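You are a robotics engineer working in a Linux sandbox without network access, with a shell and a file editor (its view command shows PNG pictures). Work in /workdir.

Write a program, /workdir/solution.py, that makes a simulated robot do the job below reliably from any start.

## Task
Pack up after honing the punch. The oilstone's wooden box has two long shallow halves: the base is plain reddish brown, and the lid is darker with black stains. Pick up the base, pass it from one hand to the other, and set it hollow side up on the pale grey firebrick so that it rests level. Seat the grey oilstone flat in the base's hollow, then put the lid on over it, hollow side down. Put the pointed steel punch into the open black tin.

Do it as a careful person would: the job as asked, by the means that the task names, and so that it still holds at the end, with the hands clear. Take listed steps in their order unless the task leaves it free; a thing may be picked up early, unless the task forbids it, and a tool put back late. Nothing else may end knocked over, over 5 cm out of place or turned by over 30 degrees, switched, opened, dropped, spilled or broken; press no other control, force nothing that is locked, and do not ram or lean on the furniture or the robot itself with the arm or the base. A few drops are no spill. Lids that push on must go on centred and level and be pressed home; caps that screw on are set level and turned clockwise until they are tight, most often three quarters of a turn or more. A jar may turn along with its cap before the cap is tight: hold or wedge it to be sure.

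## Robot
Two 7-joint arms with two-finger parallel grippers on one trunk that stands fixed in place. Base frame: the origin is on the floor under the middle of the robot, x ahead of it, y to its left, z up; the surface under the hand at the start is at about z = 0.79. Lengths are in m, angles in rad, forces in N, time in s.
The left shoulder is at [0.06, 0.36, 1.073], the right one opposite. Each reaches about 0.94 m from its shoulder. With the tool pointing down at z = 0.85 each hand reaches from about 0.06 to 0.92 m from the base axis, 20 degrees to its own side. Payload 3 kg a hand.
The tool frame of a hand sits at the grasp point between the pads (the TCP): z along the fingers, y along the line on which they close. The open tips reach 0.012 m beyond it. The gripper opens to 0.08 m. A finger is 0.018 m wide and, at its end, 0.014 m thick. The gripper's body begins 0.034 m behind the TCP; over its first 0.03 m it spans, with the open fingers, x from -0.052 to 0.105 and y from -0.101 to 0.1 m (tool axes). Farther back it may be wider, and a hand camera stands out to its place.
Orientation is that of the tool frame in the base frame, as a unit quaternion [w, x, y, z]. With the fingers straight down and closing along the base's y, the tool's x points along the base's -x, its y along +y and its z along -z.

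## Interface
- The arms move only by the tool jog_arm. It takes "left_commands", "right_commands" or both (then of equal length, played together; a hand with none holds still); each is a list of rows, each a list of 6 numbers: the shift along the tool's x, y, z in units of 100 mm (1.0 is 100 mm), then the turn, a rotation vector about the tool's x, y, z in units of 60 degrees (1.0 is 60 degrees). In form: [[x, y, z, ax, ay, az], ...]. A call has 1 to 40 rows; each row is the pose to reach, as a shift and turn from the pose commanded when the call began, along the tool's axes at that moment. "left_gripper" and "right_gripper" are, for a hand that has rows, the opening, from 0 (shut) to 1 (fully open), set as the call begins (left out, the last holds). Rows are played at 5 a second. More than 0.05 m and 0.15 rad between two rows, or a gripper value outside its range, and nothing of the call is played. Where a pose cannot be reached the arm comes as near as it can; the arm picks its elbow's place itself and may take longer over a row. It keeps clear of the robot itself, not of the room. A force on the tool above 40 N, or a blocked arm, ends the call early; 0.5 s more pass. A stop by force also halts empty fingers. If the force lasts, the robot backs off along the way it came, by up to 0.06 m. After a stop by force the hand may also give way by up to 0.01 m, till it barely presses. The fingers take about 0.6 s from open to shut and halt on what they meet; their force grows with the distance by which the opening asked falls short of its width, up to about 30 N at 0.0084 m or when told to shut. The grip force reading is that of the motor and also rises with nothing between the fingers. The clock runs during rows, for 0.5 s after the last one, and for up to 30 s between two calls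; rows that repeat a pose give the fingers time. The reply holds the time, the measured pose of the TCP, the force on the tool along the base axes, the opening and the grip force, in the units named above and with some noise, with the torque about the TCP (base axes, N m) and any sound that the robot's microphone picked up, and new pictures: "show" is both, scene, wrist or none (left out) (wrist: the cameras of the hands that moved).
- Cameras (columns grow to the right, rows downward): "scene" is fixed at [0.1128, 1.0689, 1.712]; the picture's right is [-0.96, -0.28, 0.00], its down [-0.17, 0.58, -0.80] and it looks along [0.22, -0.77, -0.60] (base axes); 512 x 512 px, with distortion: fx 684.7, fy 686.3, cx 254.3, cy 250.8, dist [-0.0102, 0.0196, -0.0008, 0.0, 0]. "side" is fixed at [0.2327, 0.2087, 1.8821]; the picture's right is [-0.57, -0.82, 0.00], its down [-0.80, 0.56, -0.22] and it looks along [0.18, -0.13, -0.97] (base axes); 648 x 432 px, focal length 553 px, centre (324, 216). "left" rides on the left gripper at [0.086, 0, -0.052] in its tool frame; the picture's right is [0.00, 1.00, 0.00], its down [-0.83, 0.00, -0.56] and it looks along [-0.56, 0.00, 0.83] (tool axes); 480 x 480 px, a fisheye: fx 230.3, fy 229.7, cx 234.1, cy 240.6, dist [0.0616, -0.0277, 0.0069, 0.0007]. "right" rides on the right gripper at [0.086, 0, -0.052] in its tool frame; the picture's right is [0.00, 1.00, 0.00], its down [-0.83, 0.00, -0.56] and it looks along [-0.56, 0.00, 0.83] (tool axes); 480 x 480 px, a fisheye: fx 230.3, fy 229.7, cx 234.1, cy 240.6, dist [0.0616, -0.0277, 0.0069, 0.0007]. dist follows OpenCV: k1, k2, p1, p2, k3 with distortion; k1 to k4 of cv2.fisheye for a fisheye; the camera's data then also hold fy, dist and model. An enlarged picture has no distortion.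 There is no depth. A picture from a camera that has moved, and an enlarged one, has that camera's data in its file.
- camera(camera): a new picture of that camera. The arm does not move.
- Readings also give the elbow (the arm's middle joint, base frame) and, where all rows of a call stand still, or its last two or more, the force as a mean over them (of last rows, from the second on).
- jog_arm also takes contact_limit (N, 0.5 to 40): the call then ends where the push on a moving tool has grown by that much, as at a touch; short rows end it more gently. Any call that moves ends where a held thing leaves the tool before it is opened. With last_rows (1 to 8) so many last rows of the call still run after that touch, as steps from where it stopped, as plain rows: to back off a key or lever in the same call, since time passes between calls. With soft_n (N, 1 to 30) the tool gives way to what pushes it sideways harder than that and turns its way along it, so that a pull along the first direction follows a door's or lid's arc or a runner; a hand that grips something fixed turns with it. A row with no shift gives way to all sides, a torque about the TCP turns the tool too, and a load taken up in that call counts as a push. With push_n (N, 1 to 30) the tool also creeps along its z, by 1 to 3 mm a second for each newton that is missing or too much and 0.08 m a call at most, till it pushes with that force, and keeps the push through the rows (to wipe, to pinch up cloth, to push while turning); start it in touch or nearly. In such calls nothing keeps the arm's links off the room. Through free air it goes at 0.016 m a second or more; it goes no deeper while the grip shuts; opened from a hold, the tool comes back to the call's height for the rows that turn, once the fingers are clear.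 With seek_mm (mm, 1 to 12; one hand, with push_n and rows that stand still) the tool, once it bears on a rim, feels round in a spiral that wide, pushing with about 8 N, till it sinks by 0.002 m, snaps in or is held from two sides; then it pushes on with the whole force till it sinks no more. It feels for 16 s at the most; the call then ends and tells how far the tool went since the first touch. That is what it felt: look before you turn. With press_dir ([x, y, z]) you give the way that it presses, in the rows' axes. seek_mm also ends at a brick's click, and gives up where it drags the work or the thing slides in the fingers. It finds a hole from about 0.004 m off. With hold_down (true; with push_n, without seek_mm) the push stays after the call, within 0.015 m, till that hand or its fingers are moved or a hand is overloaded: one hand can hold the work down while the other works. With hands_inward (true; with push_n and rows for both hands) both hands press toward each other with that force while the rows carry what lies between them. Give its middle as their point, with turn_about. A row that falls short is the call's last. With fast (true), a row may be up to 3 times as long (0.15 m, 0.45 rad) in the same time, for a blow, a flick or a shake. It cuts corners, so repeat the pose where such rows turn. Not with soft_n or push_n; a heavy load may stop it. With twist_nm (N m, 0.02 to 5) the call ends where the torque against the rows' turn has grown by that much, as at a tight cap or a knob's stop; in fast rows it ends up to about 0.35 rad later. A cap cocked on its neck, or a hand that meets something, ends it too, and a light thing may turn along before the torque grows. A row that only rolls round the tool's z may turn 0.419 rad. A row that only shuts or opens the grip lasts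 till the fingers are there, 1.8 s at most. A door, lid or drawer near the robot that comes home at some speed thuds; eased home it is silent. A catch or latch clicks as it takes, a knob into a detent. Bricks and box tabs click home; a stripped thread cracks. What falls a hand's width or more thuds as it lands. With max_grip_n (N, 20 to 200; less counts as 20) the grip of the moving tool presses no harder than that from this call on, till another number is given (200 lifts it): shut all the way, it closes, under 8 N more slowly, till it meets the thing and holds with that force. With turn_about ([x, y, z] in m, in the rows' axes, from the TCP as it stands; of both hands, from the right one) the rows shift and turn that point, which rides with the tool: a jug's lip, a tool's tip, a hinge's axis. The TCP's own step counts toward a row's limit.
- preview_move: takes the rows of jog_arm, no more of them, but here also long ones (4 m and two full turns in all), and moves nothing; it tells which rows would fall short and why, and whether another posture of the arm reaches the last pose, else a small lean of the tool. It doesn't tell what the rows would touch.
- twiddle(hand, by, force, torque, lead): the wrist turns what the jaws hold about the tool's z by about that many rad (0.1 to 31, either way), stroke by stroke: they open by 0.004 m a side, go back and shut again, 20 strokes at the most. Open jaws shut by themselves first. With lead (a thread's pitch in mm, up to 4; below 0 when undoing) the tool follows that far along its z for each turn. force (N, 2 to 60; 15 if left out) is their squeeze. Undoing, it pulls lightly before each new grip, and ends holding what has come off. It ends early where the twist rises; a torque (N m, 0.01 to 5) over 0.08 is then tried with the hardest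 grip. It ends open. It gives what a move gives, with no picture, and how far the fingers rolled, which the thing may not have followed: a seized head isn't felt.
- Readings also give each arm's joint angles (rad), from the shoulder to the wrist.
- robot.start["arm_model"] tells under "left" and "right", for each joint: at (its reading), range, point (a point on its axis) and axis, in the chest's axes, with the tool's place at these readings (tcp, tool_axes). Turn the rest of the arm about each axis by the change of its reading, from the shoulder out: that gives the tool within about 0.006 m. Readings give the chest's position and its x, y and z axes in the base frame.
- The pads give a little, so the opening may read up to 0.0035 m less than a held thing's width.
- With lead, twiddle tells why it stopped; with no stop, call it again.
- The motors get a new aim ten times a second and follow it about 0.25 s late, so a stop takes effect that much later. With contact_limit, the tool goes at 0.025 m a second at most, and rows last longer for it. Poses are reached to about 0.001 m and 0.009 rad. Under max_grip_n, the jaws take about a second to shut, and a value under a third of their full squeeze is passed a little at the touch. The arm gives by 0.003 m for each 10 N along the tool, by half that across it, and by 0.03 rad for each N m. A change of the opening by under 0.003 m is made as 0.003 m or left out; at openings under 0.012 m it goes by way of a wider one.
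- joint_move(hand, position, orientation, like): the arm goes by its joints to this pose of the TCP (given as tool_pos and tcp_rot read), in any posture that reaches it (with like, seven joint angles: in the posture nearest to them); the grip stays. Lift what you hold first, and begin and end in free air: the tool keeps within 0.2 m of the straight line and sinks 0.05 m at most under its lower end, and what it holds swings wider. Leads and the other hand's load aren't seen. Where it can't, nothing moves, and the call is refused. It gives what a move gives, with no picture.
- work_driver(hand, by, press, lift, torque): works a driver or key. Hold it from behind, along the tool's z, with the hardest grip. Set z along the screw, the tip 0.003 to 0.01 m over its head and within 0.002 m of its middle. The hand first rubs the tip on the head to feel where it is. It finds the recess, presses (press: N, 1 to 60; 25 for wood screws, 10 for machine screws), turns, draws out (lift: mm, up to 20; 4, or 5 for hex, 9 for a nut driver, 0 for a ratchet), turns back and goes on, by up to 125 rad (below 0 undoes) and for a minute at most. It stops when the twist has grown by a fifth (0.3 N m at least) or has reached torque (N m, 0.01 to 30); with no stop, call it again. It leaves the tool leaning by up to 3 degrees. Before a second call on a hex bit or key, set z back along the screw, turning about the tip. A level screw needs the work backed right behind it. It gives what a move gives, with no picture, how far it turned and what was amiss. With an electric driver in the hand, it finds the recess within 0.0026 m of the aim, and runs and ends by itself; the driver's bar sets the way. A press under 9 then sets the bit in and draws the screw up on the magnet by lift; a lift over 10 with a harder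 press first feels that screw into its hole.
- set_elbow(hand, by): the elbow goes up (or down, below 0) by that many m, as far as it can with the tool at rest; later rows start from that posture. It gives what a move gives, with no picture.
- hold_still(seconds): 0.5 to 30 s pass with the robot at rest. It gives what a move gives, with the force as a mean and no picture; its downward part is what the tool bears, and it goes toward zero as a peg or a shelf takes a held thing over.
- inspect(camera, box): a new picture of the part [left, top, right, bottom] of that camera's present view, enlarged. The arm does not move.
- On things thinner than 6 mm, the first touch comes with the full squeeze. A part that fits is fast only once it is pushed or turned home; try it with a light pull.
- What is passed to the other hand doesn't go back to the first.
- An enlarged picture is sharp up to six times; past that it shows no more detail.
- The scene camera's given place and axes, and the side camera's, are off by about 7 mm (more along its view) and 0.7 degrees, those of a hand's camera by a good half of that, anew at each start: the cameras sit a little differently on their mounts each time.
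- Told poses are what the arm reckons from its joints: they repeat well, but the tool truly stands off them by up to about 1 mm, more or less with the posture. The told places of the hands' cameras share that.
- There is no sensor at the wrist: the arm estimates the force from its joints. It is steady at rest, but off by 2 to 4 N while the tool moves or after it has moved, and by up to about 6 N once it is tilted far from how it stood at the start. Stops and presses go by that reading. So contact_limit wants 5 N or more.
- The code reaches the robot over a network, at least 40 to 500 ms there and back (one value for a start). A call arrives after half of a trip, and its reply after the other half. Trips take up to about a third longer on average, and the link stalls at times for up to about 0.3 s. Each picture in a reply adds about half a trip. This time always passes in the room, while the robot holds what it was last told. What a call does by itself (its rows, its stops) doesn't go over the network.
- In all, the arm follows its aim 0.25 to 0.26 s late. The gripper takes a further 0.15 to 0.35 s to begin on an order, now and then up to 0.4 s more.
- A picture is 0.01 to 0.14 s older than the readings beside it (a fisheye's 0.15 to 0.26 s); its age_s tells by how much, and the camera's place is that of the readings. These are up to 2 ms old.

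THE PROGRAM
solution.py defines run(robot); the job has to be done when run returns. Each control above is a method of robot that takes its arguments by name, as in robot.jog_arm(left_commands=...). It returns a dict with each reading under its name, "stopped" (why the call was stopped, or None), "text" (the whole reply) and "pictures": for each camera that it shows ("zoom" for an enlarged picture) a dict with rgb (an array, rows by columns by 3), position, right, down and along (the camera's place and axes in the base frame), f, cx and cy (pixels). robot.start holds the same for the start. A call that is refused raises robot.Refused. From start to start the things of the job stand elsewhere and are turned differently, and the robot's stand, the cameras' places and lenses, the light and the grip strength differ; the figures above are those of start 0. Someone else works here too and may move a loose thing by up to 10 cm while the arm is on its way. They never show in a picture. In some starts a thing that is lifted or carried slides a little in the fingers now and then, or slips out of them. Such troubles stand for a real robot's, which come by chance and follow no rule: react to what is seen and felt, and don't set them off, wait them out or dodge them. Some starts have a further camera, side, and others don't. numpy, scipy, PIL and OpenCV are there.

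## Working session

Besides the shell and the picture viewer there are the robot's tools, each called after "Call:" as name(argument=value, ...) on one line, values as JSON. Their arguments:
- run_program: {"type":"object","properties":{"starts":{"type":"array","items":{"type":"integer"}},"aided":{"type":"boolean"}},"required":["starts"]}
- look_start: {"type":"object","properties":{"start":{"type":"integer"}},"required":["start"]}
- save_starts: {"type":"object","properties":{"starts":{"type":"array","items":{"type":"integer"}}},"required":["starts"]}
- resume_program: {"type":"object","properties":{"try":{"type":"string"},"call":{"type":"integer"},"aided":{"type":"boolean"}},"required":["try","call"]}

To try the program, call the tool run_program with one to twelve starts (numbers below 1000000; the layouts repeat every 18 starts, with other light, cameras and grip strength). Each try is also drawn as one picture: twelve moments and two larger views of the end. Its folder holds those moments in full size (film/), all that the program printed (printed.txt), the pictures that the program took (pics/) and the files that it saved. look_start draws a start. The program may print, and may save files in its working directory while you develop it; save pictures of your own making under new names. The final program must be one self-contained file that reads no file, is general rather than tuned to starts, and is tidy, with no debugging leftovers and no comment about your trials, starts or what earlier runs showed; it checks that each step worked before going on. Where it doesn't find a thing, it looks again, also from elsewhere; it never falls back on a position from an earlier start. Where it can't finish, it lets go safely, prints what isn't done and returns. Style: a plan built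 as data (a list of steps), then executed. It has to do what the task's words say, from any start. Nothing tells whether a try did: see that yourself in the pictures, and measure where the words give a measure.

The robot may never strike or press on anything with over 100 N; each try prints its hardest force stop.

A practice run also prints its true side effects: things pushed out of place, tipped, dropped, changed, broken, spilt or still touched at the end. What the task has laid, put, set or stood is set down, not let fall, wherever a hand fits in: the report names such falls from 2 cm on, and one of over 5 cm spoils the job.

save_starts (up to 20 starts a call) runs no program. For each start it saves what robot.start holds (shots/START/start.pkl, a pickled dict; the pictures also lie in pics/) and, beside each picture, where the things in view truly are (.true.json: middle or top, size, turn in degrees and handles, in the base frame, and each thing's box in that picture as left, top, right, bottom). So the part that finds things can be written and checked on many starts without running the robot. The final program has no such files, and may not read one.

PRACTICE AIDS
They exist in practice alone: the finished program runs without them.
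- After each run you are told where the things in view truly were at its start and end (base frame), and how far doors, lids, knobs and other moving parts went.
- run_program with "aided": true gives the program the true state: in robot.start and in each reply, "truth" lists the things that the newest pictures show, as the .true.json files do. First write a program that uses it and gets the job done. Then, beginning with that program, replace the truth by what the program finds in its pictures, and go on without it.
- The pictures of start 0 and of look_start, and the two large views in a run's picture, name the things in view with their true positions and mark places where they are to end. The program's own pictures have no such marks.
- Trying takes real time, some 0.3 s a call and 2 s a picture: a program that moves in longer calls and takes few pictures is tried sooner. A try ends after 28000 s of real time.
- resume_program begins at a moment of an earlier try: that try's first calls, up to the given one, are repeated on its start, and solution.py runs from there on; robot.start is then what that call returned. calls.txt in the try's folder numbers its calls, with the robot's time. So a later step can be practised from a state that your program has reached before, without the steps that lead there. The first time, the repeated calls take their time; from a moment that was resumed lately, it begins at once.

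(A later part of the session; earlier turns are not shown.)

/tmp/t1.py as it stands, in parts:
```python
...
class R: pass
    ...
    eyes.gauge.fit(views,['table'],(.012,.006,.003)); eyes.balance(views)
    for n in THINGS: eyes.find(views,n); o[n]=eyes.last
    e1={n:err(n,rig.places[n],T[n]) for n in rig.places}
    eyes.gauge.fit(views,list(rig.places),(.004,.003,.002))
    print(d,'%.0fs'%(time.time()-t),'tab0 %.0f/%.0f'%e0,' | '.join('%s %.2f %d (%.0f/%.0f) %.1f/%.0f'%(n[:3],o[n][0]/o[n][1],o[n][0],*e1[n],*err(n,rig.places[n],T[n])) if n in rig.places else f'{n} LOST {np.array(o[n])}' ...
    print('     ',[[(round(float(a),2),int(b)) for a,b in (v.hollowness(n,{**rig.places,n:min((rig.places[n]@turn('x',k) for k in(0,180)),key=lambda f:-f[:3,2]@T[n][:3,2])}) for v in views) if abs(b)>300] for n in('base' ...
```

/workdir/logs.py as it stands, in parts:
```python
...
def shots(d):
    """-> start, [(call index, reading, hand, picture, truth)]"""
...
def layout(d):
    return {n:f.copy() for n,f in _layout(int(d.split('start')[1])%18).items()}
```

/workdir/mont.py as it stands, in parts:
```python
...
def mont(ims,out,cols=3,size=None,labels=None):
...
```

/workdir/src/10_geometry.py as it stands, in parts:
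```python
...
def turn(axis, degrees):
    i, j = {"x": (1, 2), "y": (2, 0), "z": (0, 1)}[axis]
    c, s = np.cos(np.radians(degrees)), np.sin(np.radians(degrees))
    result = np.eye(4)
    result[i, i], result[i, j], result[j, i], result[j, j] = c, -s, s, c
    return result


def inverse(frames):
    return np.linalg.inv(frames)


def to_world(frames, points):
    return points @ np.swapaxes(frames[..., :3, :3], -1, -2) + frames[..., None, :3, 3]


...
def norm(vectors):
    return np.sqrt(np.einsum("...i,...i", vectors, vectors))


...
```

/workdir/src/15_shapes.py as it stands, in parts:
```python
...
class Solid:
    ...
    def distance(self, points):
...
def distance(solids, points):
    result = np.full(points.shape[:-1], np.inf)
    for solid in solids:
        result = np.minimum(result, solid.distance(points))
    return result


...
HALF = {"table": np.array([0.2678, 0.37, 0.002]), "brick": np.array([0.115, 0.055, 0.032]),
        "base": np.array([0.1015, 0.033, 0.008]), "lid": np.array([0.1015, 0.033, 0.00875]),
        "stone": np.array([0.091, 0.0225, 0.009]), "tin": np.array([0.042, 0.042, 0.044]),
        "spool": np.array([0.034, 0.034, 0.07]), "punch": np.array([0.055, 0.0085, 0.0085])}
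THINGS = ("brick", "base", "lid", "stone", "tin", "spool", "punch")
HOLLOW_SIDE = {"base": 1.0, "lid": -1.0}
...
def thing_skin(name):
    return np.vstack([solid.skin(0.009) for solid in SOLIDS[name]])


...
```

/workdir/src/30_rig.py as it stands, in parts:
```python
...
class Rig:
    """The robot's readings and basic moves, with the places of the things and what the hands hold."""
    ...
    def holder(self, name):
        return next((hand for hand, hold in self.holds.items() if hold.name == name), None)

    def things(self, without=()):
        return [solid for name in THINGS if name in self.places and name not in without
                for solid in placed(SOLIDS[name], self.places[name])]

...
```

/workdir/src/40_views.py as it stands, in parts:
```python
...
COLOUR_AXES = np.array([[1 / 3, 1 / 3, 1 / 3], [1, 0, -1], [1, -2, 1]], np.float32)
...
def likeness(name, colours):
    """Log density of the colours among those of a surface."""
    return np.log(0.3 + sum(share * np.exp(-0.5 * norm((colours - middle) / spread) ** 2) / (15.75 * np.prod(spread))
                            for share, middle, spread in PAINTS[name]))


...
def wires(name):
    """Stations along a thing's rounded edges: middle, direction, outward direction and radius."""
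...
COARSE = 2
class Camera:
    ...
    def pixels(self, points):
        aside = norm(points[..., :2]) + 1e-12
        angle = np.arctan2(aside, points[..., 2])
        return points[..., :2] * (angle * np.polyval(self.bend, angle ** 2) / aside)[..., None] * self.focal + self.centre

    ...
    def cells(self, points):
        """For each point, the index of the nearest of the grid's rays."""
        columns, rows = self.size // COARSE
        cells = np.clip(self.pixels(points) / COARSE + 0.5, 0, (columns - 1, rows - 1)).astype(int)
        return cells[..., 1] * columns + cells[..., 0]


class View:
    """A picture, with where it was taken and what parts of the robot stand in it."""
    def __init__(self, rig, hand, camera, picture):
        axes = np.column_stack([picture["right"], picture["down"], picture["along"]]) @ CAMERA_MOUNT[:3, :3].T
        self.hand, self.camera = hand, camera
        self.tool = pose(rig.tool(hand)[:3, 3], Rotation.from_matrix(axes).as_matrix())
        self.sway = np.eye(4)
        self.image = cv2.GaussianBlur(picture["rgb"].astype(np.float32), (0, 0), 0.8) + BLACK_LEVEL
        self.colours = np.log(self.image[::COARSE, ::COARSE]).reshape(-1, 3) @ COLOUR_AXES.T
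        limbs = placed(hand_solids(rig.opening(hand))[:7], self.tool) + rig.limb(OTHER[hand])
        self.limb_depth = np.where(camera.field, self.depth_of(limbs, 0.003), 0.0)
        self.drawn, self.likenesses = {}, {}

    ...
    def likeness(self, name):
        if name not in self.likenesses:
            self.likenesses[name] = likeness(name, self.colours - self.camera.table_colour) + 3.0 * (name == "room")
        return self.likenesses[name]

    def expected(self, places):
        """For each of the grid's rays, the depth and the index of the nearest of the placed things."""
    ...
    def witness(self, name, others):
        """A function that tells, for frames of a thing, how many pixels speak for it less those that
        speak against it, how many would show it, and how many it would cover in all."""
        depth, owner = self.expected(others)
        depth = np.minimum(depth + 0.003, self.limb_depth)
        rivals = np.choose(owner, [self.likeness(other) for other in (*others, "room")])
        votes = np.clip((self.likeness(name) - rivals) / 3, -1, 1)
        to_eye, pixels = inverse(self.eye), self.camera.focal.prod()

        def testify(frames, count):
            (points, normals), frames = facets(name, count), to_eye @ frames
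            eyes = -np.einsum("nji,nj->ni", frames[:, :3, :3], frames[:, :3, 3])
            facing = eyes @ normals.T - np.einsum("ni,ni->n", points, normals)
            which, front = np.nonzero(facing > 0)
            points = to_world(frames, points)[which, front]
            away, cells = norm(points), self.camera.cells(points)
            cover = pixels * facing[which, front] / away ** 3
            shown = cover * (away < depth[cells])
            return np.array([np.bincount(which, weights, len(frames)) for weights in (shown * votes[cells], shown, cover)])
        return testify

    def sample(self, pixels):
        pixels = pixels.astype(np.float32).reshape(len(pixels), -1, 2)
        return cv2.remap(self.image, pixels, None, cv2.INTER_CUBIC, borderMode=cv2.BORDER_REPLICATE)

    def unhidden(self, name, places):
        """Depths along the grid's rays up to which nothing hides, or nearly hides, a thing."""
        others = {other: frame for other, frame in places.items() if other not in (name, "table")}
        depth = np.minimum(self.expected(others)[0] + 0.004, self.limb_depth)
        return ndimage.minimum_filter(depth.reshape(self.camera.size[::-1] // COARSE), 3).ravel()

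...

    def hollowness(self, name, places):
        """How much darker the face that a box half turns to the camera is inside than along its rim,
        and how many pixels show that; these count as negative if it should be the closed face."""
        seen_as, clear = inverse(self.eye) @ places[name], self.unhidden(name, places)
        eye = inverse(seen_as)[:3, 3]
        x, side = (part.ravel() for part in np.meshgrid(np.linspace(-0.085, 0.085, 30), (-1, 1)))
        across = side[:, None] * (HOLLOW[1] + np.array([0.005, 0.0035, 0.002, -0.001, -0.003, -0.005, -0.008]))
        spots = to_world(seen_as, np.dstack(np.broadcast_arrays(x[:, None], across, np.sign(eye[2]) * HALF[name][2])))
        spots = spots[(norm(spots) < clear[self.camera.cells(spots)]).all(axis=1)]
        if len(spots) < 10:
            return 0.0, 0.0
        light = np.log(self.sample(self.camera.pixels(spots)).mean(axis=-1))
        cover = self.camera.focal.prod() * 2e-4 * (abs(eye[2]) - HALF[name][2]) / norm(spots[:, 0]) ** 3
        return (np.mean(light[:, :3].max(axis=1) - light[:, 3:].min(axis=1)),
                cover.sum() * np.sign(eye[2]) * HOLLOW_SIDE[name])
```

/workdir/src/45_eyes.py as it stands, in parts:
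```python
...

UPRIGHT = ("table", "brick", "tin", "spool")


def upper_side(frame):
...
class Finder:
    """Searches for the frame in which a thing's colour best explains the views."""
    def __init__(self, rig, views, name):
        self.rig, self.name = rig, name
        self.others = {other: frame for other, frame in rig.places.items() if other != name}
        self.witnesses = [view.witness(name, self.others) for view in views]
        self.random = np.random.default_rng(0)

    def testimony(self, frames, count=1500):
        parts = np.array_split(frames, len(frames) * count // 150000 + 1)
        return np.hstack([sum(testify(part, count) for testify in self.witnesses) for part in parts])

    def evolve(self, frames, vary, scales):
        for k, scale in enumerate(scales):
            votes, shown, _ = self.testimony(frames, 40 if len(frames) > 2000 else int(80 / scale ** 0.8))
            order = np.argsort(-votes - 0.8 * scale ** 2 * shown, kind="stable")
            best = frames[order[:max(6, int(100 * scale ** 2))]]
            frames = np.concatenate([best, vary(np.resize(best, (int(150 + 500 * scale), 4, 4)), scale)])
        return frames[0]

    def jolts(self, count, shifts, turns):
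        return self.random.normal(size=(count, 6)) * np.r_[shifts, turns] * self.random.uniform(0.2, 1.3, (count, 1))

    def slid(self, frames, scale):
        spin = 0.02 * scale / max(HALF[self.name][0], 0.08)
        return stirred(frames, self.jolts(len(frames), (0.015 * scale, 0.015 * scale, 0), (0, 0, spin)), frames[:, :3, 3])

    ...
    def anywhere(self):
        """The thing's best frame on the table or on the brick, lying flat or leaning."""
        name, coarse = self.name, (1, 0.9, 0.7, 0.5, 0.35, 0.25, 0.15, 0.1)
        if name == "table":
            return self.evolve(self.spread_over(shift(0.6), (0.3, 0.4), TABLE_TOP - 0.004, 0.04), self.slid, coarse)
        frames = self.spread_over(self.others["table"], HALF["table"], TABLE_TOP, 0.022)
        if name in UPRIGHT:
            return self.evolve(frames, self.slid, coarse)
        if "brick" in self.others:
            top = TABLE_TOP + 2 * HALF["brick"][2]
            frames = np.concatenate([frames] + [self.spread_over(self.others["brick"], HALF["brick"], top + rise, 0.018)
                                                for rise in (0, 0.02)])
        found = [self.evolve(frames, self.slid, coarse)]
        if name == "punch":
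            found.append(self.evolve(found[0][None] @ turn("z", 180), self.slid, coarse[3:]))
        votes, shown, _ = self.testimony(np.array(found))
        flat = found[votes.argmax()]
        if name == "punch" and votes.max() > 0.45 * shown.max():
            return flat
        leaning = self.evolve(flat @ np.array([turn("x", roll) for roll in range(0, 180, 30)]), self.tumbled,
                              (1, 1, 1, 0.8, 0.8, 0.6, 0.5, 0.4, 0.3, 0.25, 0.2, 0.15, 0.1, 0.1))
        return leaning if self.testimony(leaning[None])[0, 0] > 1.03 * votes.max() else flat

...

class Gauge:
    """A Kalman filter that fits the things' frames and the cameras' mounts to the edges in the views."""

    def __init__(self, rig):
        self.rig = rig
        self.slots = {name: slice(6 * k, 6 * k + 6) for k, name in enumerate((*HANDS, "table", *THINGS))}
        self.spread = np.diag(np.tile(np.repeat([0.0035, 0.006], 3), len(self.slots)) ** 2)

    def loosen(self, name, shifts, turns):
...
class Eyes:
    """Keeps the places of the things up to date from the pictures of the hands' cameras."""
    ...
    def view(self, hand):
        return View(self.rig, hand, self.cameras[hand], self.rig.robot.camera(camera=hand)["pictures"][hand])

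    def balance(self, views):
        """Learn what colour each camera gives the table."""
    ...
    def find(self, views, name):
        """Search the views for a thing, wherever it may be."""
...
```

```bash
cd /workdir && python3 - <<'EOF'
p='/workdir/src/40_views.py'; s=open(p).read()
s=s.replace(''' + 3.0 * (name == "room")''','')
s=s.replace('''        votes = np.clip((self.likeness(name) - rivals) / 3, -1, 1)
''','''        votes = np.clip((self.likeness(name) - rivals) / 3, -0.5 if name == "table" else -1, 1)
        if name not in ("table", "base", "lid"):
            votes[owner == len(others)] = np.minimum(votes[owner == len(others)], 0)
''')
open(p,'w').write(s)
EOF
export OMP_NUM_THREADS=1 OPENBLAS_NUM_THREADS=1; python3 /tmp/t1.py 0 > /tmp/a.txt 2>&1 & python3 /tmp/t1.py 1 > /tmp/b.txt 2>&1; wait; cat /tmp/a.txt /tmp/b.txt
```

```text
004_start7 7s tab0 3/1 tab 0.56 60581 (0/0) 0.5/0 | bri 0.91 39598 (3/1) 0.7/0 | bas 0.94 14643 (2/2) 0.8/1 | lid 0.90 16603 (2/1) 0.8/0 | sto 0.79 5943 (6/16) 4.7/22 | tin 0.74 9876 (2/0) 0.2/0 | spo 0.81 6333 (0/0) 1.0/0 | pun 0.87 1385 (3/1) 1.9/1
      [[(0.0, -3058), (-0.0, -760), (0.0, -3835), (0.01, -5731)], [(0.09, -1362), (0.11, -3100), (0.1, -1180), (0.13, -4956), (0.1, -4933)]]
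005_start18 5s tab0 23/0 tab 0.57 69210 (22/0) 22.2/0 | bri 0.84 39656 (7/1) 6.7/0 | bas 0.62 10355 (6/5) 6.6/2 | lid 0.80 12792 (8/2) 9.4/0 | sto 0.74 8800 (3/1) 3.6/2 | tin 0.55 6545 (2/0) 4.8/0 | spo 0.68 7622 (6/0) 6.3/0 | pun 0.79 1304 (312/79) 311.0/80
      [[(-0.15, -3042), (0.01, -616), (0.12, -3319), (0.03, -2166)], [(0.04, -1432), (0.1, -3209), (0.05, -3886), (0.12, -4924)]]
005_start20 5s tab0 60/11 tab 0.56 65091 (60/11) 58.9/11 | bri 0.92 42729 (3/1) 2.6/0 | bas 0.74 6294 (3/0) 2.9/0 | lid 0.91 8702 (4/2) 2.7/0 | sto 0.88 9936 (6/1) 2.4/0 | tin 0.62 6255 (270/0) 269.6/0 | spo 0.69 6802 (5/0) 2.3/0 | pun 0.88 1393 (215/96) 213.8/95
      [[(0.25, 972), (0.06, 348), (0.3, 759)], [(0.04, -631), (0.11, -1145), (0.1, -2413), (0.1, -2864)]]
005_start22 5s tab0 17/1 tab 0.61 73241 (11/2) 9.5/1 | bri 0.90 43331 (4/0) 1.3/0 | bas 0.92 15750 (3/2) 1.8/1 | lid 0.86 10981 (3/1) 3.5/1 | sto 0.72 6031 (2/0) 3.0/0 | tin 0.76 6913 (5/0) 1.0/0 | spo 0.70 7720 (3/0) 1.2/0 | pun 0.60 719 (596/169) 595.6/169
      [[(0.01, -3317), (-0.02, -1067), (0.02, -3849), (0.02, -4473), (-0.02, -371)], [(0.11, -776), (0.09, -2092), (0.1, -3347), (0.13, -3763)]]
005_start24 6s tab0 9/2 tab 0.57 58119 (1/0) 1.2/0 | bri 0.96 42630 (2/0) 1.0/0 | bas 0.95 15067 (3/5) 1.7/1 | lid 0.92 12052 (3/1) 0.6/0 | sto 0.70 7078 (2/0) 1.0/0 | tin 0.72 7984 (5/0) 1.5/0 | spo 0.83 7846 (1/0) 1.5/0 | pun 0.93 1328 (3/0) 2.4/0
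      [[(0.01, -2922), (-0.0, -1149), (0.01, -4251), (0.03, -4023), (0.01, -655)], [(0.09, -896), (0.13, -1856), (0.15, -3229), (0.01, -313), (0.14, -3514)]]
005_start26 5s tab0 16/2 tab 0.55 51877 (8/1) 7.3/1 | bri 0.94 43304 (2/0) 3.4/0 | bas 0.90 15976 (10/13) 2.5/1 | lid 0.88 13715 (3/1) 5.2/0 | sto 0.73 4274 (3/1) 3.8/1 | tin 0.51 5209 (271/0) 271.3/0 | spo 0.75 6955 (1/0) 0.4/0 | pun 0.75 1263 (1/2) 1.5/0
      [[(0.01, -2130), (0.01, -1309), (0.01, -3659), (0.03, -3797), (0.02, -739)], [(0.05, -906), (0.1, -2538), (0.1, -4201), (0.0, -341), (0.1, -5216)]]
007_start1 6s tab0 29/0 tab 0.51 50865 (29/0) 29.3/0 | bri 0.94 43581 (2/0) 1.2/0 | bas 0.95 16490 (3/5) 1.3/0 | lid 0.91 14545 (1/1) 1.7/0 | sto 0.84 6582 (1/0) 0.5/0 | tin 0.68 7518 (3/0) 0.6/0 | spo 0.60 6145 (4/0) 3.6/0 | pun 0.90 1552 (1/1) 2.2/0
      [[(0.02, -2697), (-0.0, -1121), (0.01, -4455), (-0.0, -369), (0.02, -4149), (0.01, -738)], [(0.09, -1391), (0.11, -3050), (0.11, -3916), (0.06, -444), (0.1, -4998)]]
007_start4 8s tab0 13/1 tab 0.60 71175 (4/0) 2.1/0 | bri 0.90 42373 (5/1) 4.2/0 | bas 0.92 15885 (5/4) 1.3/1 | lid 0.88 10518 (5/1) 2.6/0 | sto 0.77 5847 (1/0) 2.5/0 | tin 0.77 6975 (4/0) 1.1/0 | spo 0.76 8098 (4/0) 2.1/0 | punch LOST [ 116.85 1303.59 2291.26]
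      [[(0.02, -2955), (-0.03, -1036), (0.01, -3901), (0.02, -4330), (-0.02, -355)], [(0.09, -735), (0.13, -2025), (0.11, -3136), (0.14, -3386)]]
007_start9 6s tab0 14/0 tab 0.58 63588 (5/0) 3.1/0 | bri 0.91 41810 (2/1) 0.5/0 | bas 0.92 14700 (5/10) 1.0/2 | lid 0.91 15986 (4/1) 1.8/1 | sto 0.76 5491 (8/20) 7.9/25 | tin 0.79 9352 (4/0) 1.4/0 | spo 0.81 8436 (2/0) 1.2/0 | pun 0.92 1462 (5/180) 4.0/178
      [[(-0.0, -3374), (-0.02, -592), (-0.01, -4168), (-0.01, -4509)], [(0.12, -1512), (0.1, -2481), (0.13, -1693), (0.13, -4348), (0.21, -478), (0.04, -4024)]]
004_start13 7s tab0 27/4 tab 0.52 37786 (24/4) 21.6/4 | bri 0.93 41692 (2/1) 0.9/0 | bas 0.74 8452 (6/4) 2.7/0 | lid 0.91 4137 (9/6) 2.9/2 | sto 0.76 4312 (8/0) 3.3/0 | tin 0.82 9264 (4/0) 1.2/0 | spo 0.79 7711 (4/0) 2.1/0 | pun 0.45 972 (504/12) 502.7/13
      [[(0.13, -454), (0.18, 673), (0.1, -626), (0.13, 1498), (0.14, -1215)], [(0.12, -726), (0.09, -664), (0.09, -1621)]]
005_start19 5s tab0 13/1 tab 0.51 51696 (3/0) 1.5/0 | bri 0.86 40065 (1/0) 1.6/0 | bas 0.94 16210 (4/5) 1.6/2 | lid 0.78 12907 (11/1) 10.5/0 | sto 0.77 6321 (3/2) 2.7/0 | tin 0.81 8788 (5/0) 0.5/0 | spo 0.76 7895 (4/0) 1.4/0 | pun 0.79 1390 (2/0) 2.2/0
      [[(0.02, -2925), (-0.02, -1180), (0.01, -4367), (0.03, -4169), (-0.0, -1026)], [(0.09, -1385), (-0.07, -3200), (0.09, -4123), (0.05, -407), (-0.2, -5222)]]
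005_start21 6s tab0 15/2 tab 0.55 63155 (12/0) 12.7/0 | bri 0.81 37083 (6/1) 5.5/0 | bas 0.82 14963 (4/5) 9.3/10 | lid 0.81 12252 (2/1) 2.6/0 | sto 0.65 3748 (7/4) 7.2/4 | tin 0.67 8654 (3/0) 2.3/0 | spo 0.68 7713 (4/0) 3.6/0 | pun 0.87 1447 (403/83) 403.2/81
      [[(0.03, -2904), (-0.0, -1368), (0.02, -4262), (0.04, -447), (0.04, -3195), (0.02, -481)], [(-0.01, -1121), (0.06, -2468), (0.03, -396), (-0.03, -3923), (0.14, -4301)]]
005_start23 5s tab0 3/1 tab 0.61 63510 (1/0) 1.4/0 | bri 0.92 42687 (0/1) 0.8/1 | bas 0.92 14130 (3/5) 1.0/1 | lid 0.95 12808 (1/0) 1.1/0 | sto 0.82 8268 (1/1) 0.7/0 | tin 0.43 4618 (357/0) 358.6/0 | spo 0.62 5746 (2/0) 0.2/0 | pun 0.84 1093 (3/180) 2.8/179
      [[(0.01, -2677), (-0.0, -876), (0.01, -3378), (0.02, -3265), (0.01, -456)], [(0.1, -982), (0.1, -1864), (0.13, -3794), (0.12, -4205)]]
005_start25 6s tab0 5/3 tab 0.58 73276 (6/1) 5.1/1 | bri 0.91 41986 (4/0) 3.1/0 | bas 0.90 13998 (4/5) 3.7/2 | lid 0.95 15654 (4/0) 1.8/0 | sto 0.81 7999 (3/2) 2.9/1 | tin 0.83 10789 (4/0) 1.9/0 | spo 0.82 8339 (3/0) 2.3/0 | pun 0.87 1451 (0/1) 0.7/1
      [[(0.0, -3040), (-0.01, -805), (0.0, -4219), (0.01, -3292)], [(0.03, -1498), (0.11, -3360), (0.14, -4099), (0.14, -5115)]]
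006_start0 6s tab0 12/0 tab 0.54 64319 (2/0) 1.8/0 | bri 0.93 42323 (2/2) 0.7/0 | bas 0.90 14586 (5/4) 0.8/1 | lid 0.90 15241 (3/0) 0.8/0 | sto 0.89 10801 (2/0) 0.5/0 | tin 0.66 7250 (4/0) 0.7/0 | spo 0.78 7721 (2/0) 0.5/0 | pun 0.92 1261 (2/0) 1.4/1
      [[(-0.0, -3303), (0.01, -761), (0.0, -4173), (0.0, -3823)], [(0.09, -1350), (0.11, -3233), (0.11, -4379), (0.09, -5037)]]
007_start2 6s tab0 45/9 tab 0.61 68992 (45/9) 44.7/8 | bri 0.91 41577 (2/1) 1.9/0 | bas 0.70 6522 (12/7) 7.4/1 | lid 0.94 9404 (2/2) 4.3/0 | sto 0.87 9845 (4/0) 3.4/0 | tin 0.59 5663 (271/0) 271.5/0 | spo 0.70 6713 (2/0) 2.9/0 | pun 0.66 1278 (337/177) 337.3/176
      [[(0.21, 1039), (0.19, 807), (0.45, 756)], [(-0.0, -590), (0.13, -1066), (0.1, -2840), (0.11, -2659)]]
007_start8 6s tab0 111/21 tab 0.40 41677 (111/21) 110.5/21 | bri 0.95 43849 (5/1) 4.0/0 | bas 0.89 14304 (5/5) 5.0/1 | lid 0.94 14095 (3/0) 1.5/0 | sto 0.52 6134 (528/74) 527.7/75 | tin 0.54 5555 (598/0) 598.8/0 | spo 0.74 7766 (5/0) 3.5/0 | pun 0.66 1210 (365/129) 364.8/129
      [[(0.01, -2449), (0.01, -1454), (-0.13, -4179), (-0.1, -3931), (0.01, -731)], [(0.02, -849), (0.1, -2418), (0.1, -3986), (-0.01, -305), (0.1, -5197)]]
007_start13 6s tab0 23/3 tab 0.55 50777 (15/2) 13.0/2 | bri 0.91 43414 (5/0) 2.7/0 | bas 0.76 8141 (7/4) 4.4/2 | lid 0.84 14271 (10/10) 2.6/3 | sto 0.86 9157 (11/22) 6.4/28 | tin 0.82 7668 (3/0) 2.6/0 | spo 0.87 8972 (4/0) 2.9/0 | pun 0.37 606 (555/164) 550.7/163
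      [[(0.12, -524), (0.13, 746)], [(0.09, -1229), (0.05, -1595), (0.07, -4655), (0.06, -1520), (0.07, -4711)]]
```

```bash
cd /workdir && python3 - <<'EOF'
p='/workdir/src/45_eyes.py'; s=open(p).read()
s=s.replace('''            votes, shown, _ = self.testimony(frames, 40 if len(frames) > 2000 else int(80 / scale ** 0.8))
''','''            count = (40 if len(frames) > 2000 else int(100 / scale ** 0.8)) * (6 if self.name == "table" else 1)
            votes, shown, _ = self.testimony(frames, count)
''')
s=s.replace("order = np.argsort(-votes - 0.8 * scale ** 2 * shown, kind=\"stable\")","order = np.argsort(-votes - 0.004 / HALF[self.name][1] * scale ** 2 * shown, kind=\"stable\")")
s=s.replace('''        return leaning if self''','''        self.rig.lean = round(self.testimony(leaning[None])[0, 0] / votes.max(), 2)
        return leaning if self''')
open(p,'w').write(s)
p='/workdir/src/40_views.py'; s=open(p).read()
a=s.index("    def hollowness")
s=s[:a]+'''    def hollowness(self, name, places):
        """How unevenly the broad face that a box half turns to the camera is lit across its width,
        and how many pixels show that; these count as negative if it should be the closed face."""
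        seen_as, clear = inverse(self.eye) @ places[name], self.unhidden(name, places)
        eye = inverse(seen_as)[:3, 3]
        y, x = np.meshgrid(np.linspace(-0.029, 0.029, 30), np.linspace(-0.08, 0.08, 33))
        spots = to_world(seen_as, np.dstack([x, y, 0 * x + np.sign(eye[2]) * HALF[name][2]]))
        spots = spots[(norm(spots) < clear[self.camera.cells(spots)]).all(axis=1)]
        if len(spots) < 8:
            return 0.0, 0.0
        light = np.median(np.log(self.sample(self.camera.pixels(spots)).mean(axis=-1)), axis=0)
        self.light = light
        cover = self.camera.focal.prod() * 3e-4 * (abs(eye[2]) - HALF[name][2]) / norm(spots[:, 15]) ** 3
        return (np.std(light - np.polyval(np.polyfit(y[0], light, 2), y[0])),
                cover.sum() * np.sign(eye[2]) * HOLLOW_SIDE[name])


'''
open(p,'w').write(s)
s=open('/tmp/t1.py').read()
s=s.replace("for n in THINGS: eyes.find(views,n); o[n]=eyes.last","le=[]\n    for n in THINGS: rig.lean=0; eyes.find(views,n); o[n]=eyes.last; le.append(float(rig.lean))")
s=s.replace("print('     ',","print('     ',le[1:4],").replace("round(float(a),2)","int(a*1000)")
s=s.replace("'%s %.2f %d (%.0f/%.0f) %.1f/%.0f'%(n[:3],o[n][0]/o[n][1],o[n][0],","'%s %.2f (%.0f/%.0f) %.1f/%.0f'%(n[:2],o[n][0]/o[n][1],").replace("' | '","' '")
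open('/tmp/t1.py','w').write(s)
EOF
export OMP_NUM_THREADS=1 OPENBLAS_NUM_THREADS=1; python3 /tmp/t1.py 0 > /tmp/a.txt 2>&1 & python3 /tmp/t1.py 1 > /tmp/b.txt 2>&1; wait; cat /tmp/a.txt /tmp/b.txt
```

```text
004_start7 6s tab0 9/1 ta 0.57 (1/0) 0.5/0 br 0.91 (1/1) 0.8/0 ba 0.95 (3/5) 0.9/1 li 0.89 (3/0) 0.9/0 st 0.76 (6/13) 0.8/3 ti 0.74 (1/0) 0.3/0 sp 0.78 (4/0) 1.2/0 pu 0.87 (1/2) 0.9/1
      [1.02, 1.01, 1.04] [[(19, -2543), (12, -382), (12, -3294), (12, -4809)], [(11, -1124), (17, -2580), (14, -767), (16, -4147), (14, -4100)]]
005_start18 6s tab0 14/1 ta 0.57 (6/0) 4.5/0 br 0.91 (3/1) 2.5/0 ba 0.80 (4/5) 2.2/1 li 0.86 (6/1) 5.2/0 st 0.86 (3/0) 3.5/0 ti 0.63 (3/0) 4.7/0 sp 0.77 (2/0) 1.3/0 pu 0.93 (0/0) 0.3/1
      [0.99, 1.0, 1.0] [[(10, -2665), (7, -2303), (10, -1056)], [(39, -1142), (13, -2668), (75, -3252), (14, -4136)]]
005_start20 7s tab0 35/7 ta 0.58 (34/7) 33.9/7 br 0.93 (3/1) 2.9/0 ba 0.72 (4/1) 3.8/1 li 0.90 (4/1) 3.8/1 st 0.88 (4/1) 3.1/0 ti 0.65 (274/0) 276.3/0 sp 0.72 (5/0) 3.2/0 pu 0.79 (9/180) 9.0/180
      [1.0, 1.01, 1.0] [[(55, 624), (85, 364)], [(8, -521), (75, -612), (13, -1774), (11, -2376)]]
005_start22 7s tab0 8/1 ta 0.62 (0/0) 0.4/0 br 0.92 (3/0) 1.4/0 ba 0.96 (2/2) 1.8/1 li 0.92 (3/0) 1.8/0 st 0.81 (1/0) 1.0/0 ti 0.77 (4/0) 1.4/0 sp 0.74 (2/0) 1.6/0 punch LOST [ 132.77 1258.28 2310.19]
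      [1.07, 1.0, 1.0] [[(9, -2757), (17, -866), (17, -3193), (14, -3860), (8, -300)], [(22, -633), (21, -1699), (20, -2729), (16, -3056)]]
005_start24 7s tab0 5/1 ta 0.58 (1/0) 1.3/0 br 0.97 (2/0) 1.1/0 ba 0.95 (3/5) 1.9/1 li 0.93 (2/0) 0.5/0 st 0.71 (3/2) 1.0/0 ti 0.72 (3/0) 1.5/0 sp 0.83 (1/0) 1.7/0 pu 0.94 (4/1) 2.5/0
      [1.02, 1.0, 1.01] [[(9, -2430), (11, -947), (10, -3548), (8, -2573), (10, -468)], [(15, -701), (16, -1535), (12, -2680), (13, -2918)]]
005_start26 6s tab0 11/0 ta 0.57 (2/0) 0.5/0 br 0.92 (3/0) 1.6/0 ba 0.92 (6/5) 2.0/0 li 0.90 (3/1) 1.3/0 st 0.77 (3/1) 0.4/0 ti 0.76 (3/0) 0.9/0 sp 0.77 (0/0) 0.5/0 pu 0.77 (3/2) 1.5/0
      [1.04, 1.01, 1.01] [[(15, -2125), (8, -1246), (12, -3581), (8, -2217), (13, -632)], [(26, -734), (22, -2074), (20, -3470), (24, -4338)]]
007_start1 7s tab0 4/1 ta 0.54 (1/0) 0.8/0 br 0.94 (0/0) 1.0/0 ba 0.96 (3/5) 1.1/0 li 0.90 (3/1) 1.4/0 st 0.83 (2/1) 0.4/0 ti 0.68 (2/0) 0.5/0 sp 0.77 (1/0) 0.6/0 pu 0.90 (2/1) 2.3/0
      [1.01, 1.0, 1.01] [[(14, -2423), (15, -930), (13, -3734), (16, -3433), (15, -513)], [(31, -1157), (30, -2543), (33, -3273), (20, -324), (33, -4191)]]
007_start4 6s tab0 16/1 ta 0.61 (4/0) 1.7/0 br 0.91 (4/1) 1.5/0 ba 0.93 (6/3) 1.7/1 li 0.89 (6/1) 2.8/0 st 0.77 (3/1) 2.7/0 ti 0.77 (3/0) 0.9/0 sp 0.75 (3/0) 0.6/0 punch LOST [ 147.79 1417.79 2285.13]
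      [1.05, 1.01, 1.01] [[(10, -2501), (14, -845), (9, -3229), (7, -2699)], [(22, -602), (18, -1677), (17, -2609), (16, -2818)]]
007_start9 6s tab0 8/1 ta 0.58 (0/0) 0.5/0 br 0.91 (3/0) 1.0/0 ba 0.95 (5/6) 1.5/0 li 0.92 (2/1) 0.9/0 st 0.76 (7/19) 5.8/25 ti 0.81 (3/0) 0.4/0 sp 0.84 (1/0) 1.2/0 pu 0.92 (4/179) 3.5/178
      [1.05, 1.01, 1.06] [[(9, -2814), (11, -3536), (13, -2991)], [(24, -1259), (22, -2062), (16, -1334), (14, -3642), (17, -3340)]]
004_start13 7s tab0 8/1 ta 0.54 (1/0) 1.1/0 br 0.91 (1/1) 0.8/0 ba 0.75 (0/0) 1.2/0 li 0.95 (2/0) 3.1/0 st 0.82 (3/0) 0.4/0 ti 0.83 (5/0) 0.8/0 sp 0.78 (4/0) 2.1/0 pu 0.89 (4/180) 5.2/178
      [1.02, 1.02, 1.0] [[(51, 492), (42, -404), (70, 1089), (23, -972)], [(19, -603), (43, -509), (12, -1366)]]
005_start19 8s tab0 1/1 ta 0.51 (2/0) 1.7/0 br 0.93 (1/1) 0.5/0 ba 0.97 (4/5) 0.8/1 li 0.91 (3/0) 0.4/0 st 0.87 (4/1) 0.9/0 ti 0.82 (3/0) 0.7/0 sp 0.79 (0/0) 0.5/0 pu 0.88 (2/1) 2.6/0
      [1.01, 1.0, 1.0] [[(18, -2406), (20, -954), (21, -3641), (17, -3979), (19, -844)], [(29, -1229), (24, -2562), (24, -3201), (36, -3999)]]
005_start21 7s tab0 3/0 ta 0.57 (2/0) 1.7/0 br 0.75 (1/1) 0.6/0 ba 0.88 (3/3) 1.0/1 li 0.94 (1/1) 0.3/1 st 0.85 (2/1) 1.2/0 ti 0.73 (2/0) 0.2/0 sp 0.74 (1/0) 0.2/0 pu 0.87 (5/180) 4.7/179
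      [1.04, 1.0, 1.0] [[(11, -2634), (14, -1346), (18, -3470), (8, -1325), (18, -370)], [(20, -917), (17, -2006), (133, -339), (15, -3194), (13, -3475)]]
005_start23 7s tab0 1/0 ta 0.63 (1/0) 1.4/0 br 0.92 (0/2) 0.8/1 ba 0.92 (3/5) 1.0/1 li 0.95 (0/1) 1.1/0 st 0.81 (2/2) 0.7/0 ti 0.42 (355/0) 355.1/0 sp 0.63 (0/0) 0.2/0 pu 0.84 (3/180) 3.3/179
      [1.02, 1.0, 1.0] [[(12, -1787), (11, -417), (10, -2311), (21, -1600)], [(17, -811), (17, -1542), (16, -3163), (15, -3505)]]
005_start25 7s tab0 6/0 ta 0.60 (1/0) 1.0/0 br 0.95 (3/1) 0.9/0 ba 0.91 (4/5) 0.7/1 li 0.96 (2/1) 1.7/0 st 0.84 (2/1) 1.5/0 ti 0.84 (1/0) 0.8/0 sp 0.85 (2/0) 0.7/0 pu 0.90 (2/0) 1.5/0
      [1.03, 1.0, 1.01] [[(11, -2519), (12, -420), (11, -3487), (8, -1641)], [(13, -1231), (15, -2805), (15, -3429), (14, -4294)]]
006_start0 6s tab0 9/0 ta 0.55 (2/0) 1.8/0 br 0.93 (0/1) 0.7/0 ba 0.93 (3/5) 0.8/1 li 0.89 (4/0) 0.8/0 st 0.89 (3/1) 0.4/0 ti 0.67 (6/0) 0.7/0 sp 0.79 (1/0) 0.5/0 pu 0.93 (3/0) 2.5/0
      [1.02, 1.01, 1.01] [[(9, -2751), (8, -3483), (10, -2369)], [(8, -1113), (12, -2693), (13, -3660), (11, -4211)]]
007_start2 6s tab0 41/7 ta 0.62 (40/7) 38.9/7 br 0.92 (4/1) 1.3/0 ba 0.70 (12/7) 6.1/1 li 0.95 (2/1) 2.9/0 st 0.88 (4/1) 3.2/0 ti 0.59 (271/0) 272.0/0 sp 0.69 (2/0) 2.4/0 pu 0.62 (383/174) 383.5/174
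      [1.04, 1.0, 1.0] [[(59, 661), (26, 568), (100, 409)], [(26, -483), (91, -521), (13, -2381), (9, -2100)]]
007_start8 6s tab0 11/1 ta 0.57 (1/0) 1.1/0 br 0.92 (1/1) 0.9/0 ba 0.93 (6/7) 1.1/1 li 0.92 (3/0) 0.7/0 st 0.81 (2/1) 0.8/0 ti 0.84 (1/0) 0.3/0 sp 0.81 (1/0) 0.3/0 pu 0.88 (3/2) 1.8/0
      [1.03, 1.01, 1.01] [[(13, -1981), (12, -1207), (13, -3534), (11, -2542), (10, -533)], [(25, -704), (15, -2043), (24, -3387), (20, -4450)]]
007_start13 6s tab0 6/0 ta 0.58 (1/0) 1.2/0 br 0.90 (1/1) 1.4/1 ba 0.82 (2/0) 1.4/0 li 0.90 (1/1) 1.4/0 st 0.87 (4/1) 0.8/0 ti 0.83 (4/0) 2.1/0 sp 0.84 (3/0) 2.5/0 pu 0.92 (4/0) 3.4/1
      [1.03, 1.01, 1.01] [[(59, 569)], [(13, -1050), (13, -1305), (12, -3895), (11, -1244), (16, -3937)]]
```

```bash
cd /workdir && cat > /tmp/t2.py <<'EOF'
exec(open('/tmp/t1.py').read().split("if __name__")[0])
ims=[]
def setup(d):
    s,S=shots(d); r=R(); r.start=s; s['pictures']={x[2]:x[3] for x in S[:2]}; rig=Rig(r); T=layout(d); eyes=Eyes(rig); views=[]
    for i,rd,h,p,tr in S[:6]:
        rig.reading=rd; views.append(View(rig,h,eyes.cameras[h],p))
    return rig,eyes,views,T
def show(v,n,places):
    o={k:f for k,f in places.items() if k!=n}
    depth,owner=v.expected(o); riv=np.choose(owner,[v.likeness(k) for k in (*o,'room')]); vo=np.clip((v.likeness(n)-riv)/3,-1,1).reshape(240,240)
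    return [cv2.resize(np.clip((v.image[:,:,::-1]-12)*1.5,0,255).astype('u1'),(360,360)),cv2.resize(cv2.applyColorMap((vo*127+128).astype('u1'),cv2.COLORMAP_JET),(360,360))]
if __name__=='__main__':
    rig,eyes,views,T=setup('007_start2')
    eyes.balance(views[:2]); f=Finder(rig,views[:2],'table'); print(f.testimony(T['table'][None]).T); F=f.anywhere(); print(F[:2],f.testimony(F[None]).T)
    for v in views[:2]: ims+=show(v,'table',{})
    rig,eyes,views,T=setup('005_start23')
    rig.places={k:T[k] for k in('table','brick','base','lid','stone')}; eyes.balance(views); f=Finder(rig,views,'tin'); print(f.testimony(T['tin'][None]).T); F=f.anywhere(); print(F[:2],f.testimony(F[None]).T,T['spool'][:2,3])
    for v in (views[0],views[3]): ims+=show(v,'tin',rig.places)
    mont(ims,'v/m.png',4)
EOF
python3 /tmp/t2.py
```

```text
[[ 66556.61 106305.68 110845.32]]
[[ 0.99  0.13  0.    0.53]
 [-0.13  0.99  0.   -0.11]] [[ 68855.66 111022.   114861.56]]
[[1949.35 6466.93 9265.3 ]]
[[ 0.84 -0.55  0.    0.48]
 [ 0.55  0.84  0.    0.3 ]] [[ 4908.62 10731.77 12530.02]] [0.49 0.29]
```

View /workdir/v/m.png

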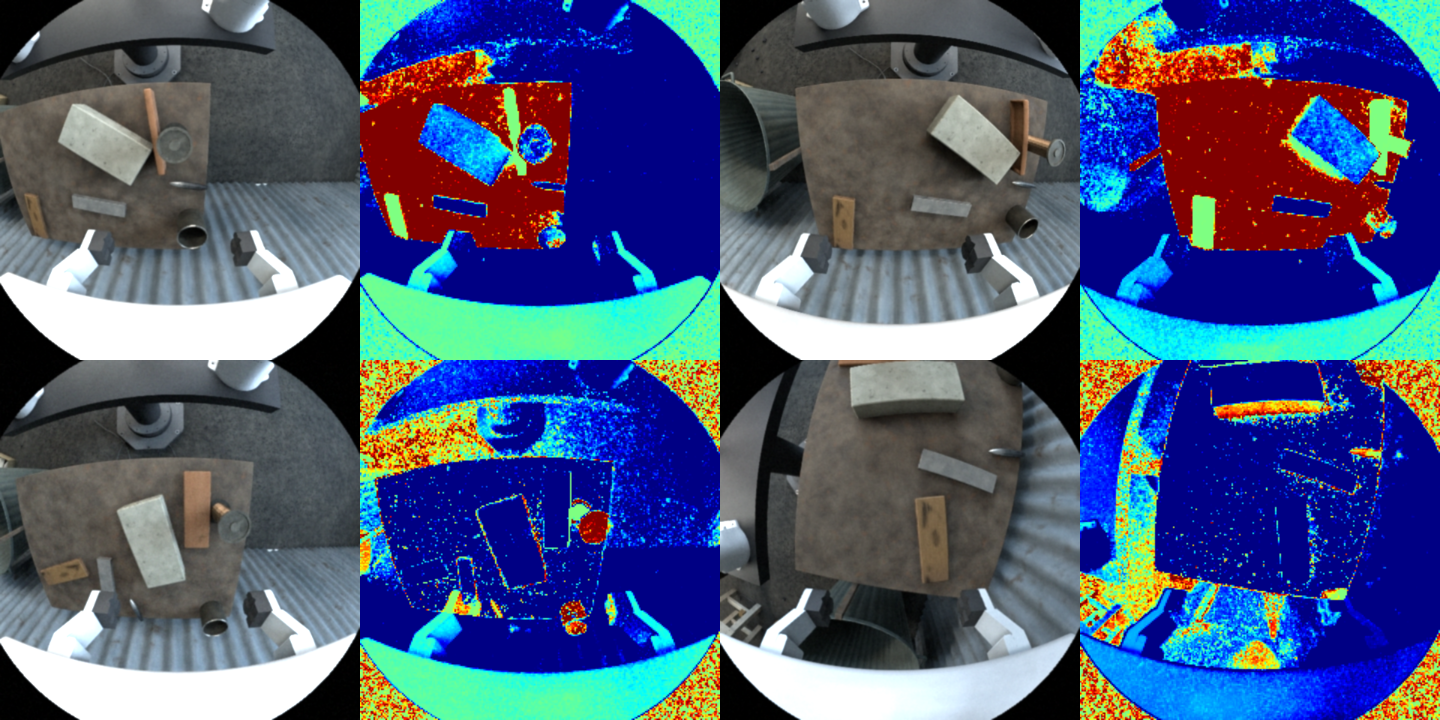

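```bash
cd /workdir && python3 - <<'EOF'
p='/workdir/src/40_views.py'; s=open(p).read()
s=s.replace('''        votes = np.clip((self.likeness(name) - rivals) / 3, -0.5 if name == "table" else -1, 1)
        if name not in ("table", "base", "lid"):
            votes[owner == len(others)] = np.minimum(votes[owner == len(others)], 0)
''','''        own = np.max([self.likeness(kin) for kin in ((name, "brick", *HALVES) if name == "table" else (name,))], axis=0)
        blends_in = (owner == len(others)) & (name not in ("table", *HALVES))
        votes = np.clip((own - rivals) / 3, -1, np.where(blends_in, 0.2, 1.0))
''')
s=s.replace('''        self.colours = np.log(self.image[::COARSE, ::COARSE]).reshape(-1, 3) @ COLOUR_AXES.T
''','''        self.colours = np.log(cv2.blur(self.image, (3, 3))[::COARSE, ::COARSE]).reshape(-1, 3) @ COLOUR_AXES.T
''')
s=s.replace('''    def sample(self, pixels):''','''    def border(self, frames, width):
        """For frames of the table, the share of its outline across which the colour changes."""
        middles, _, outs, _ = wires("table")
        inner, outer = (self.camera.cells(to_world(inverse(self.eye) @ frames, (middles + side * outs * [1, 1, 0])[::5]))
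                        for side in (-width, width))
        change = np.minimum(1, norm((self.colours[inner] - self.colours[outer]) / [0.3, 0.15, 0.1]))
        return np.where(np.isinf(self.limb_depth[inner]) & np.isinf(self.limb_depth[outer]), change, 0.5).mean(axis=1)

    def sample(self, pixels):''')
open(p,'w').write(s)
p='/workdir/src/15_shapes.py'; s=open(p).read()
s=s.replace('THINGS = ("brick", "base", "lid", "stone", "tin", "spool", "punch")','THINGS = ("brick", "base", "lid", "stone", "spool", "tin", "punch")\nHALVES = ("base", "lid")')
open(p,'w').write(s)
p='/workdir/src/45_eyes.py'; s=open(p).read()
a=s.index("    def evolve"); b=s.index("    def jolts")
s=s[:a]+'''    def merit(self, frames, scale):
        """How well the frames fit; the larger the scale, the rougher and the more lenient."""
        count = 40 if len(frames) > 2000 else int(100 / scale ** 0.8)
        if self.name == "table":
            border = sum(view.border(frames, 0.005 + 0.04 * scale) for view in self.views)
            return self.testimony(frames, 6 * count)[0] + 30000 * border
        votes, shown, _ = self.testimony(frames, count)
        return votes + 0.004 / HALF[self.name][1] * scale ** 2 * shown

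    def evolve(self, frames, vary, scales):
        for scale in scales:
            best = frames[np.argsort(-self.merit(frames, scale), kind="stable")[:max(6, int(100 * scale ** 2))]]
            frames = np.concatenate([best, vary(np.resize(best, (int(150 + 500 * scale), 4, 4)), scale)])
        return frames[0]

    def verdict(self, frame):
        return self.testimony(frame[None], 3000)[:, 0]

    def better(self, frame, rival, margin):
        """The rival if it explains the views better by the margin, else the frame."""
        votes, shown, _ = self.verdict(frame)
        return rival if self.verdict(rival)[0] > votes + margin * shown else frame

'''+s[b:]
s=s.replace("self.rig, self.name = rig, name","self.rig, self.views, self.name = rig, views, name").replace("def testimony(self, frames, count=1500)","def testimony(self, frames, count)")
a=s.index("        found = [self.evolve(frames, self.slid, coarse)]"); b=s.index("class Gauge")
s=s[:a]+'''        flat = self.end_for_end(self.evolve(frames, self.slid, coarse))
        leaning = self.evolve(flat @ np.array([turn("x", roll) for roll in range(0, 180, 30)]), self.tumbled,
                              (1, 1, 1, 0.8, 0.8, 0.6, 0.5, 0.4, 0.3, 0.25, 0.2, 0.15, 0.1, 0.1))
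        propped = distance(self.rig.things((name,)), to_world(leaning, thing_skin(name))).min() < 0.004
        return self.better(flat, leaning, 0.1 if name == "punch" else 0.015 if propped else
                           0.15 if "punch" in self.others else 0.04)

    def end_for_end(self, frame):
        """The frame, or for the punch the one that has its point at the right end."""
        if self.name != "punch":
            return frame
        return self.better(frame, self.evolve(frame[None] @ turn("z", 180), self.slid, FINE[2:]), 0.01)

    def nearby(self, frame):
        """The thing's best frame after a slide in the fingers or along what bears it."""
        if self.rig.holder(self.name):
            return self.evolve(frame[None], self.slipped, FINE)
        return self.evolve(np.concatenate([frame[None], self.slid(np.resize(frame, (1500, 4, 4)), 4)]), self.slid, (1, *FINE))


'''+s[b:]
s=s.replace('UPRIGHT = ("table", "brick", "tin", "spool")\n','UPRIGHT = ("table", "brick", "tin", "spool")\nFINE = (0.8, 0.7, 0.5, 0.35, 0.25, 0.15, 0.1, 0.07)\n')
s=s.replace("self.name, (1, 0.9, 0.7, 0.5, 0.35, 0.25, 0.15, 0.1)","self.name, (1, *FINE)")
open(p,'w').write(s)
s=open('/tmp/t1.py').read()
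s=s.replace("for n in THINGS: rig.lean=0;","for n in THINGS+('base','lid','stone'): rig.lean=0;")
s=s[:s.index("    print('     ',")]
open('/tmp/t1.py','w').write(s)
EOF
export OMP_NUM_THREADS=1 OPENBLAS_NUM_THREADS=1; python3 /tmp/t1.py 0 > /tmp/a.txt 2>&1 & python3 /tmp/t1.py 1 > /tmp/b.txt 2>&1; wait; cat /tmp/a.txt /tmp/b.txt | sed 's/([0-9/]*) //g'
```

```text
Traceback (most recent call last):
  File "/tmp/t1.py", line 17, in <module>
    eyes.balance(views[:2]); eyes.find(views[:2],'table'); o={'table':eyes.last}; e0=err('table',rig.places['table'],T['table'])
                             ~~~~~~~~~^^^^^^^^^^^^^^^^^^^
  File "<string>", line 920, in find
TypeError: Finder.testimonymissing 1 required positional argument: 'count'
Traceback (most recent call last):
  File "/tmp/t1.py", line 17, in <module>
    eyes.balance(views[:2]); eyes.find(views[:2],'table'); o={'table':eyes.last}; e0=err('table',rig.places['table'],T['table'])
                             ~~~~~~~~~^^^^^^^^^^^^^^^^^^^
  File "<string>", line 920, in find
TypeError: Finder.testimonymissing 1 required positional argument: 'count'
```

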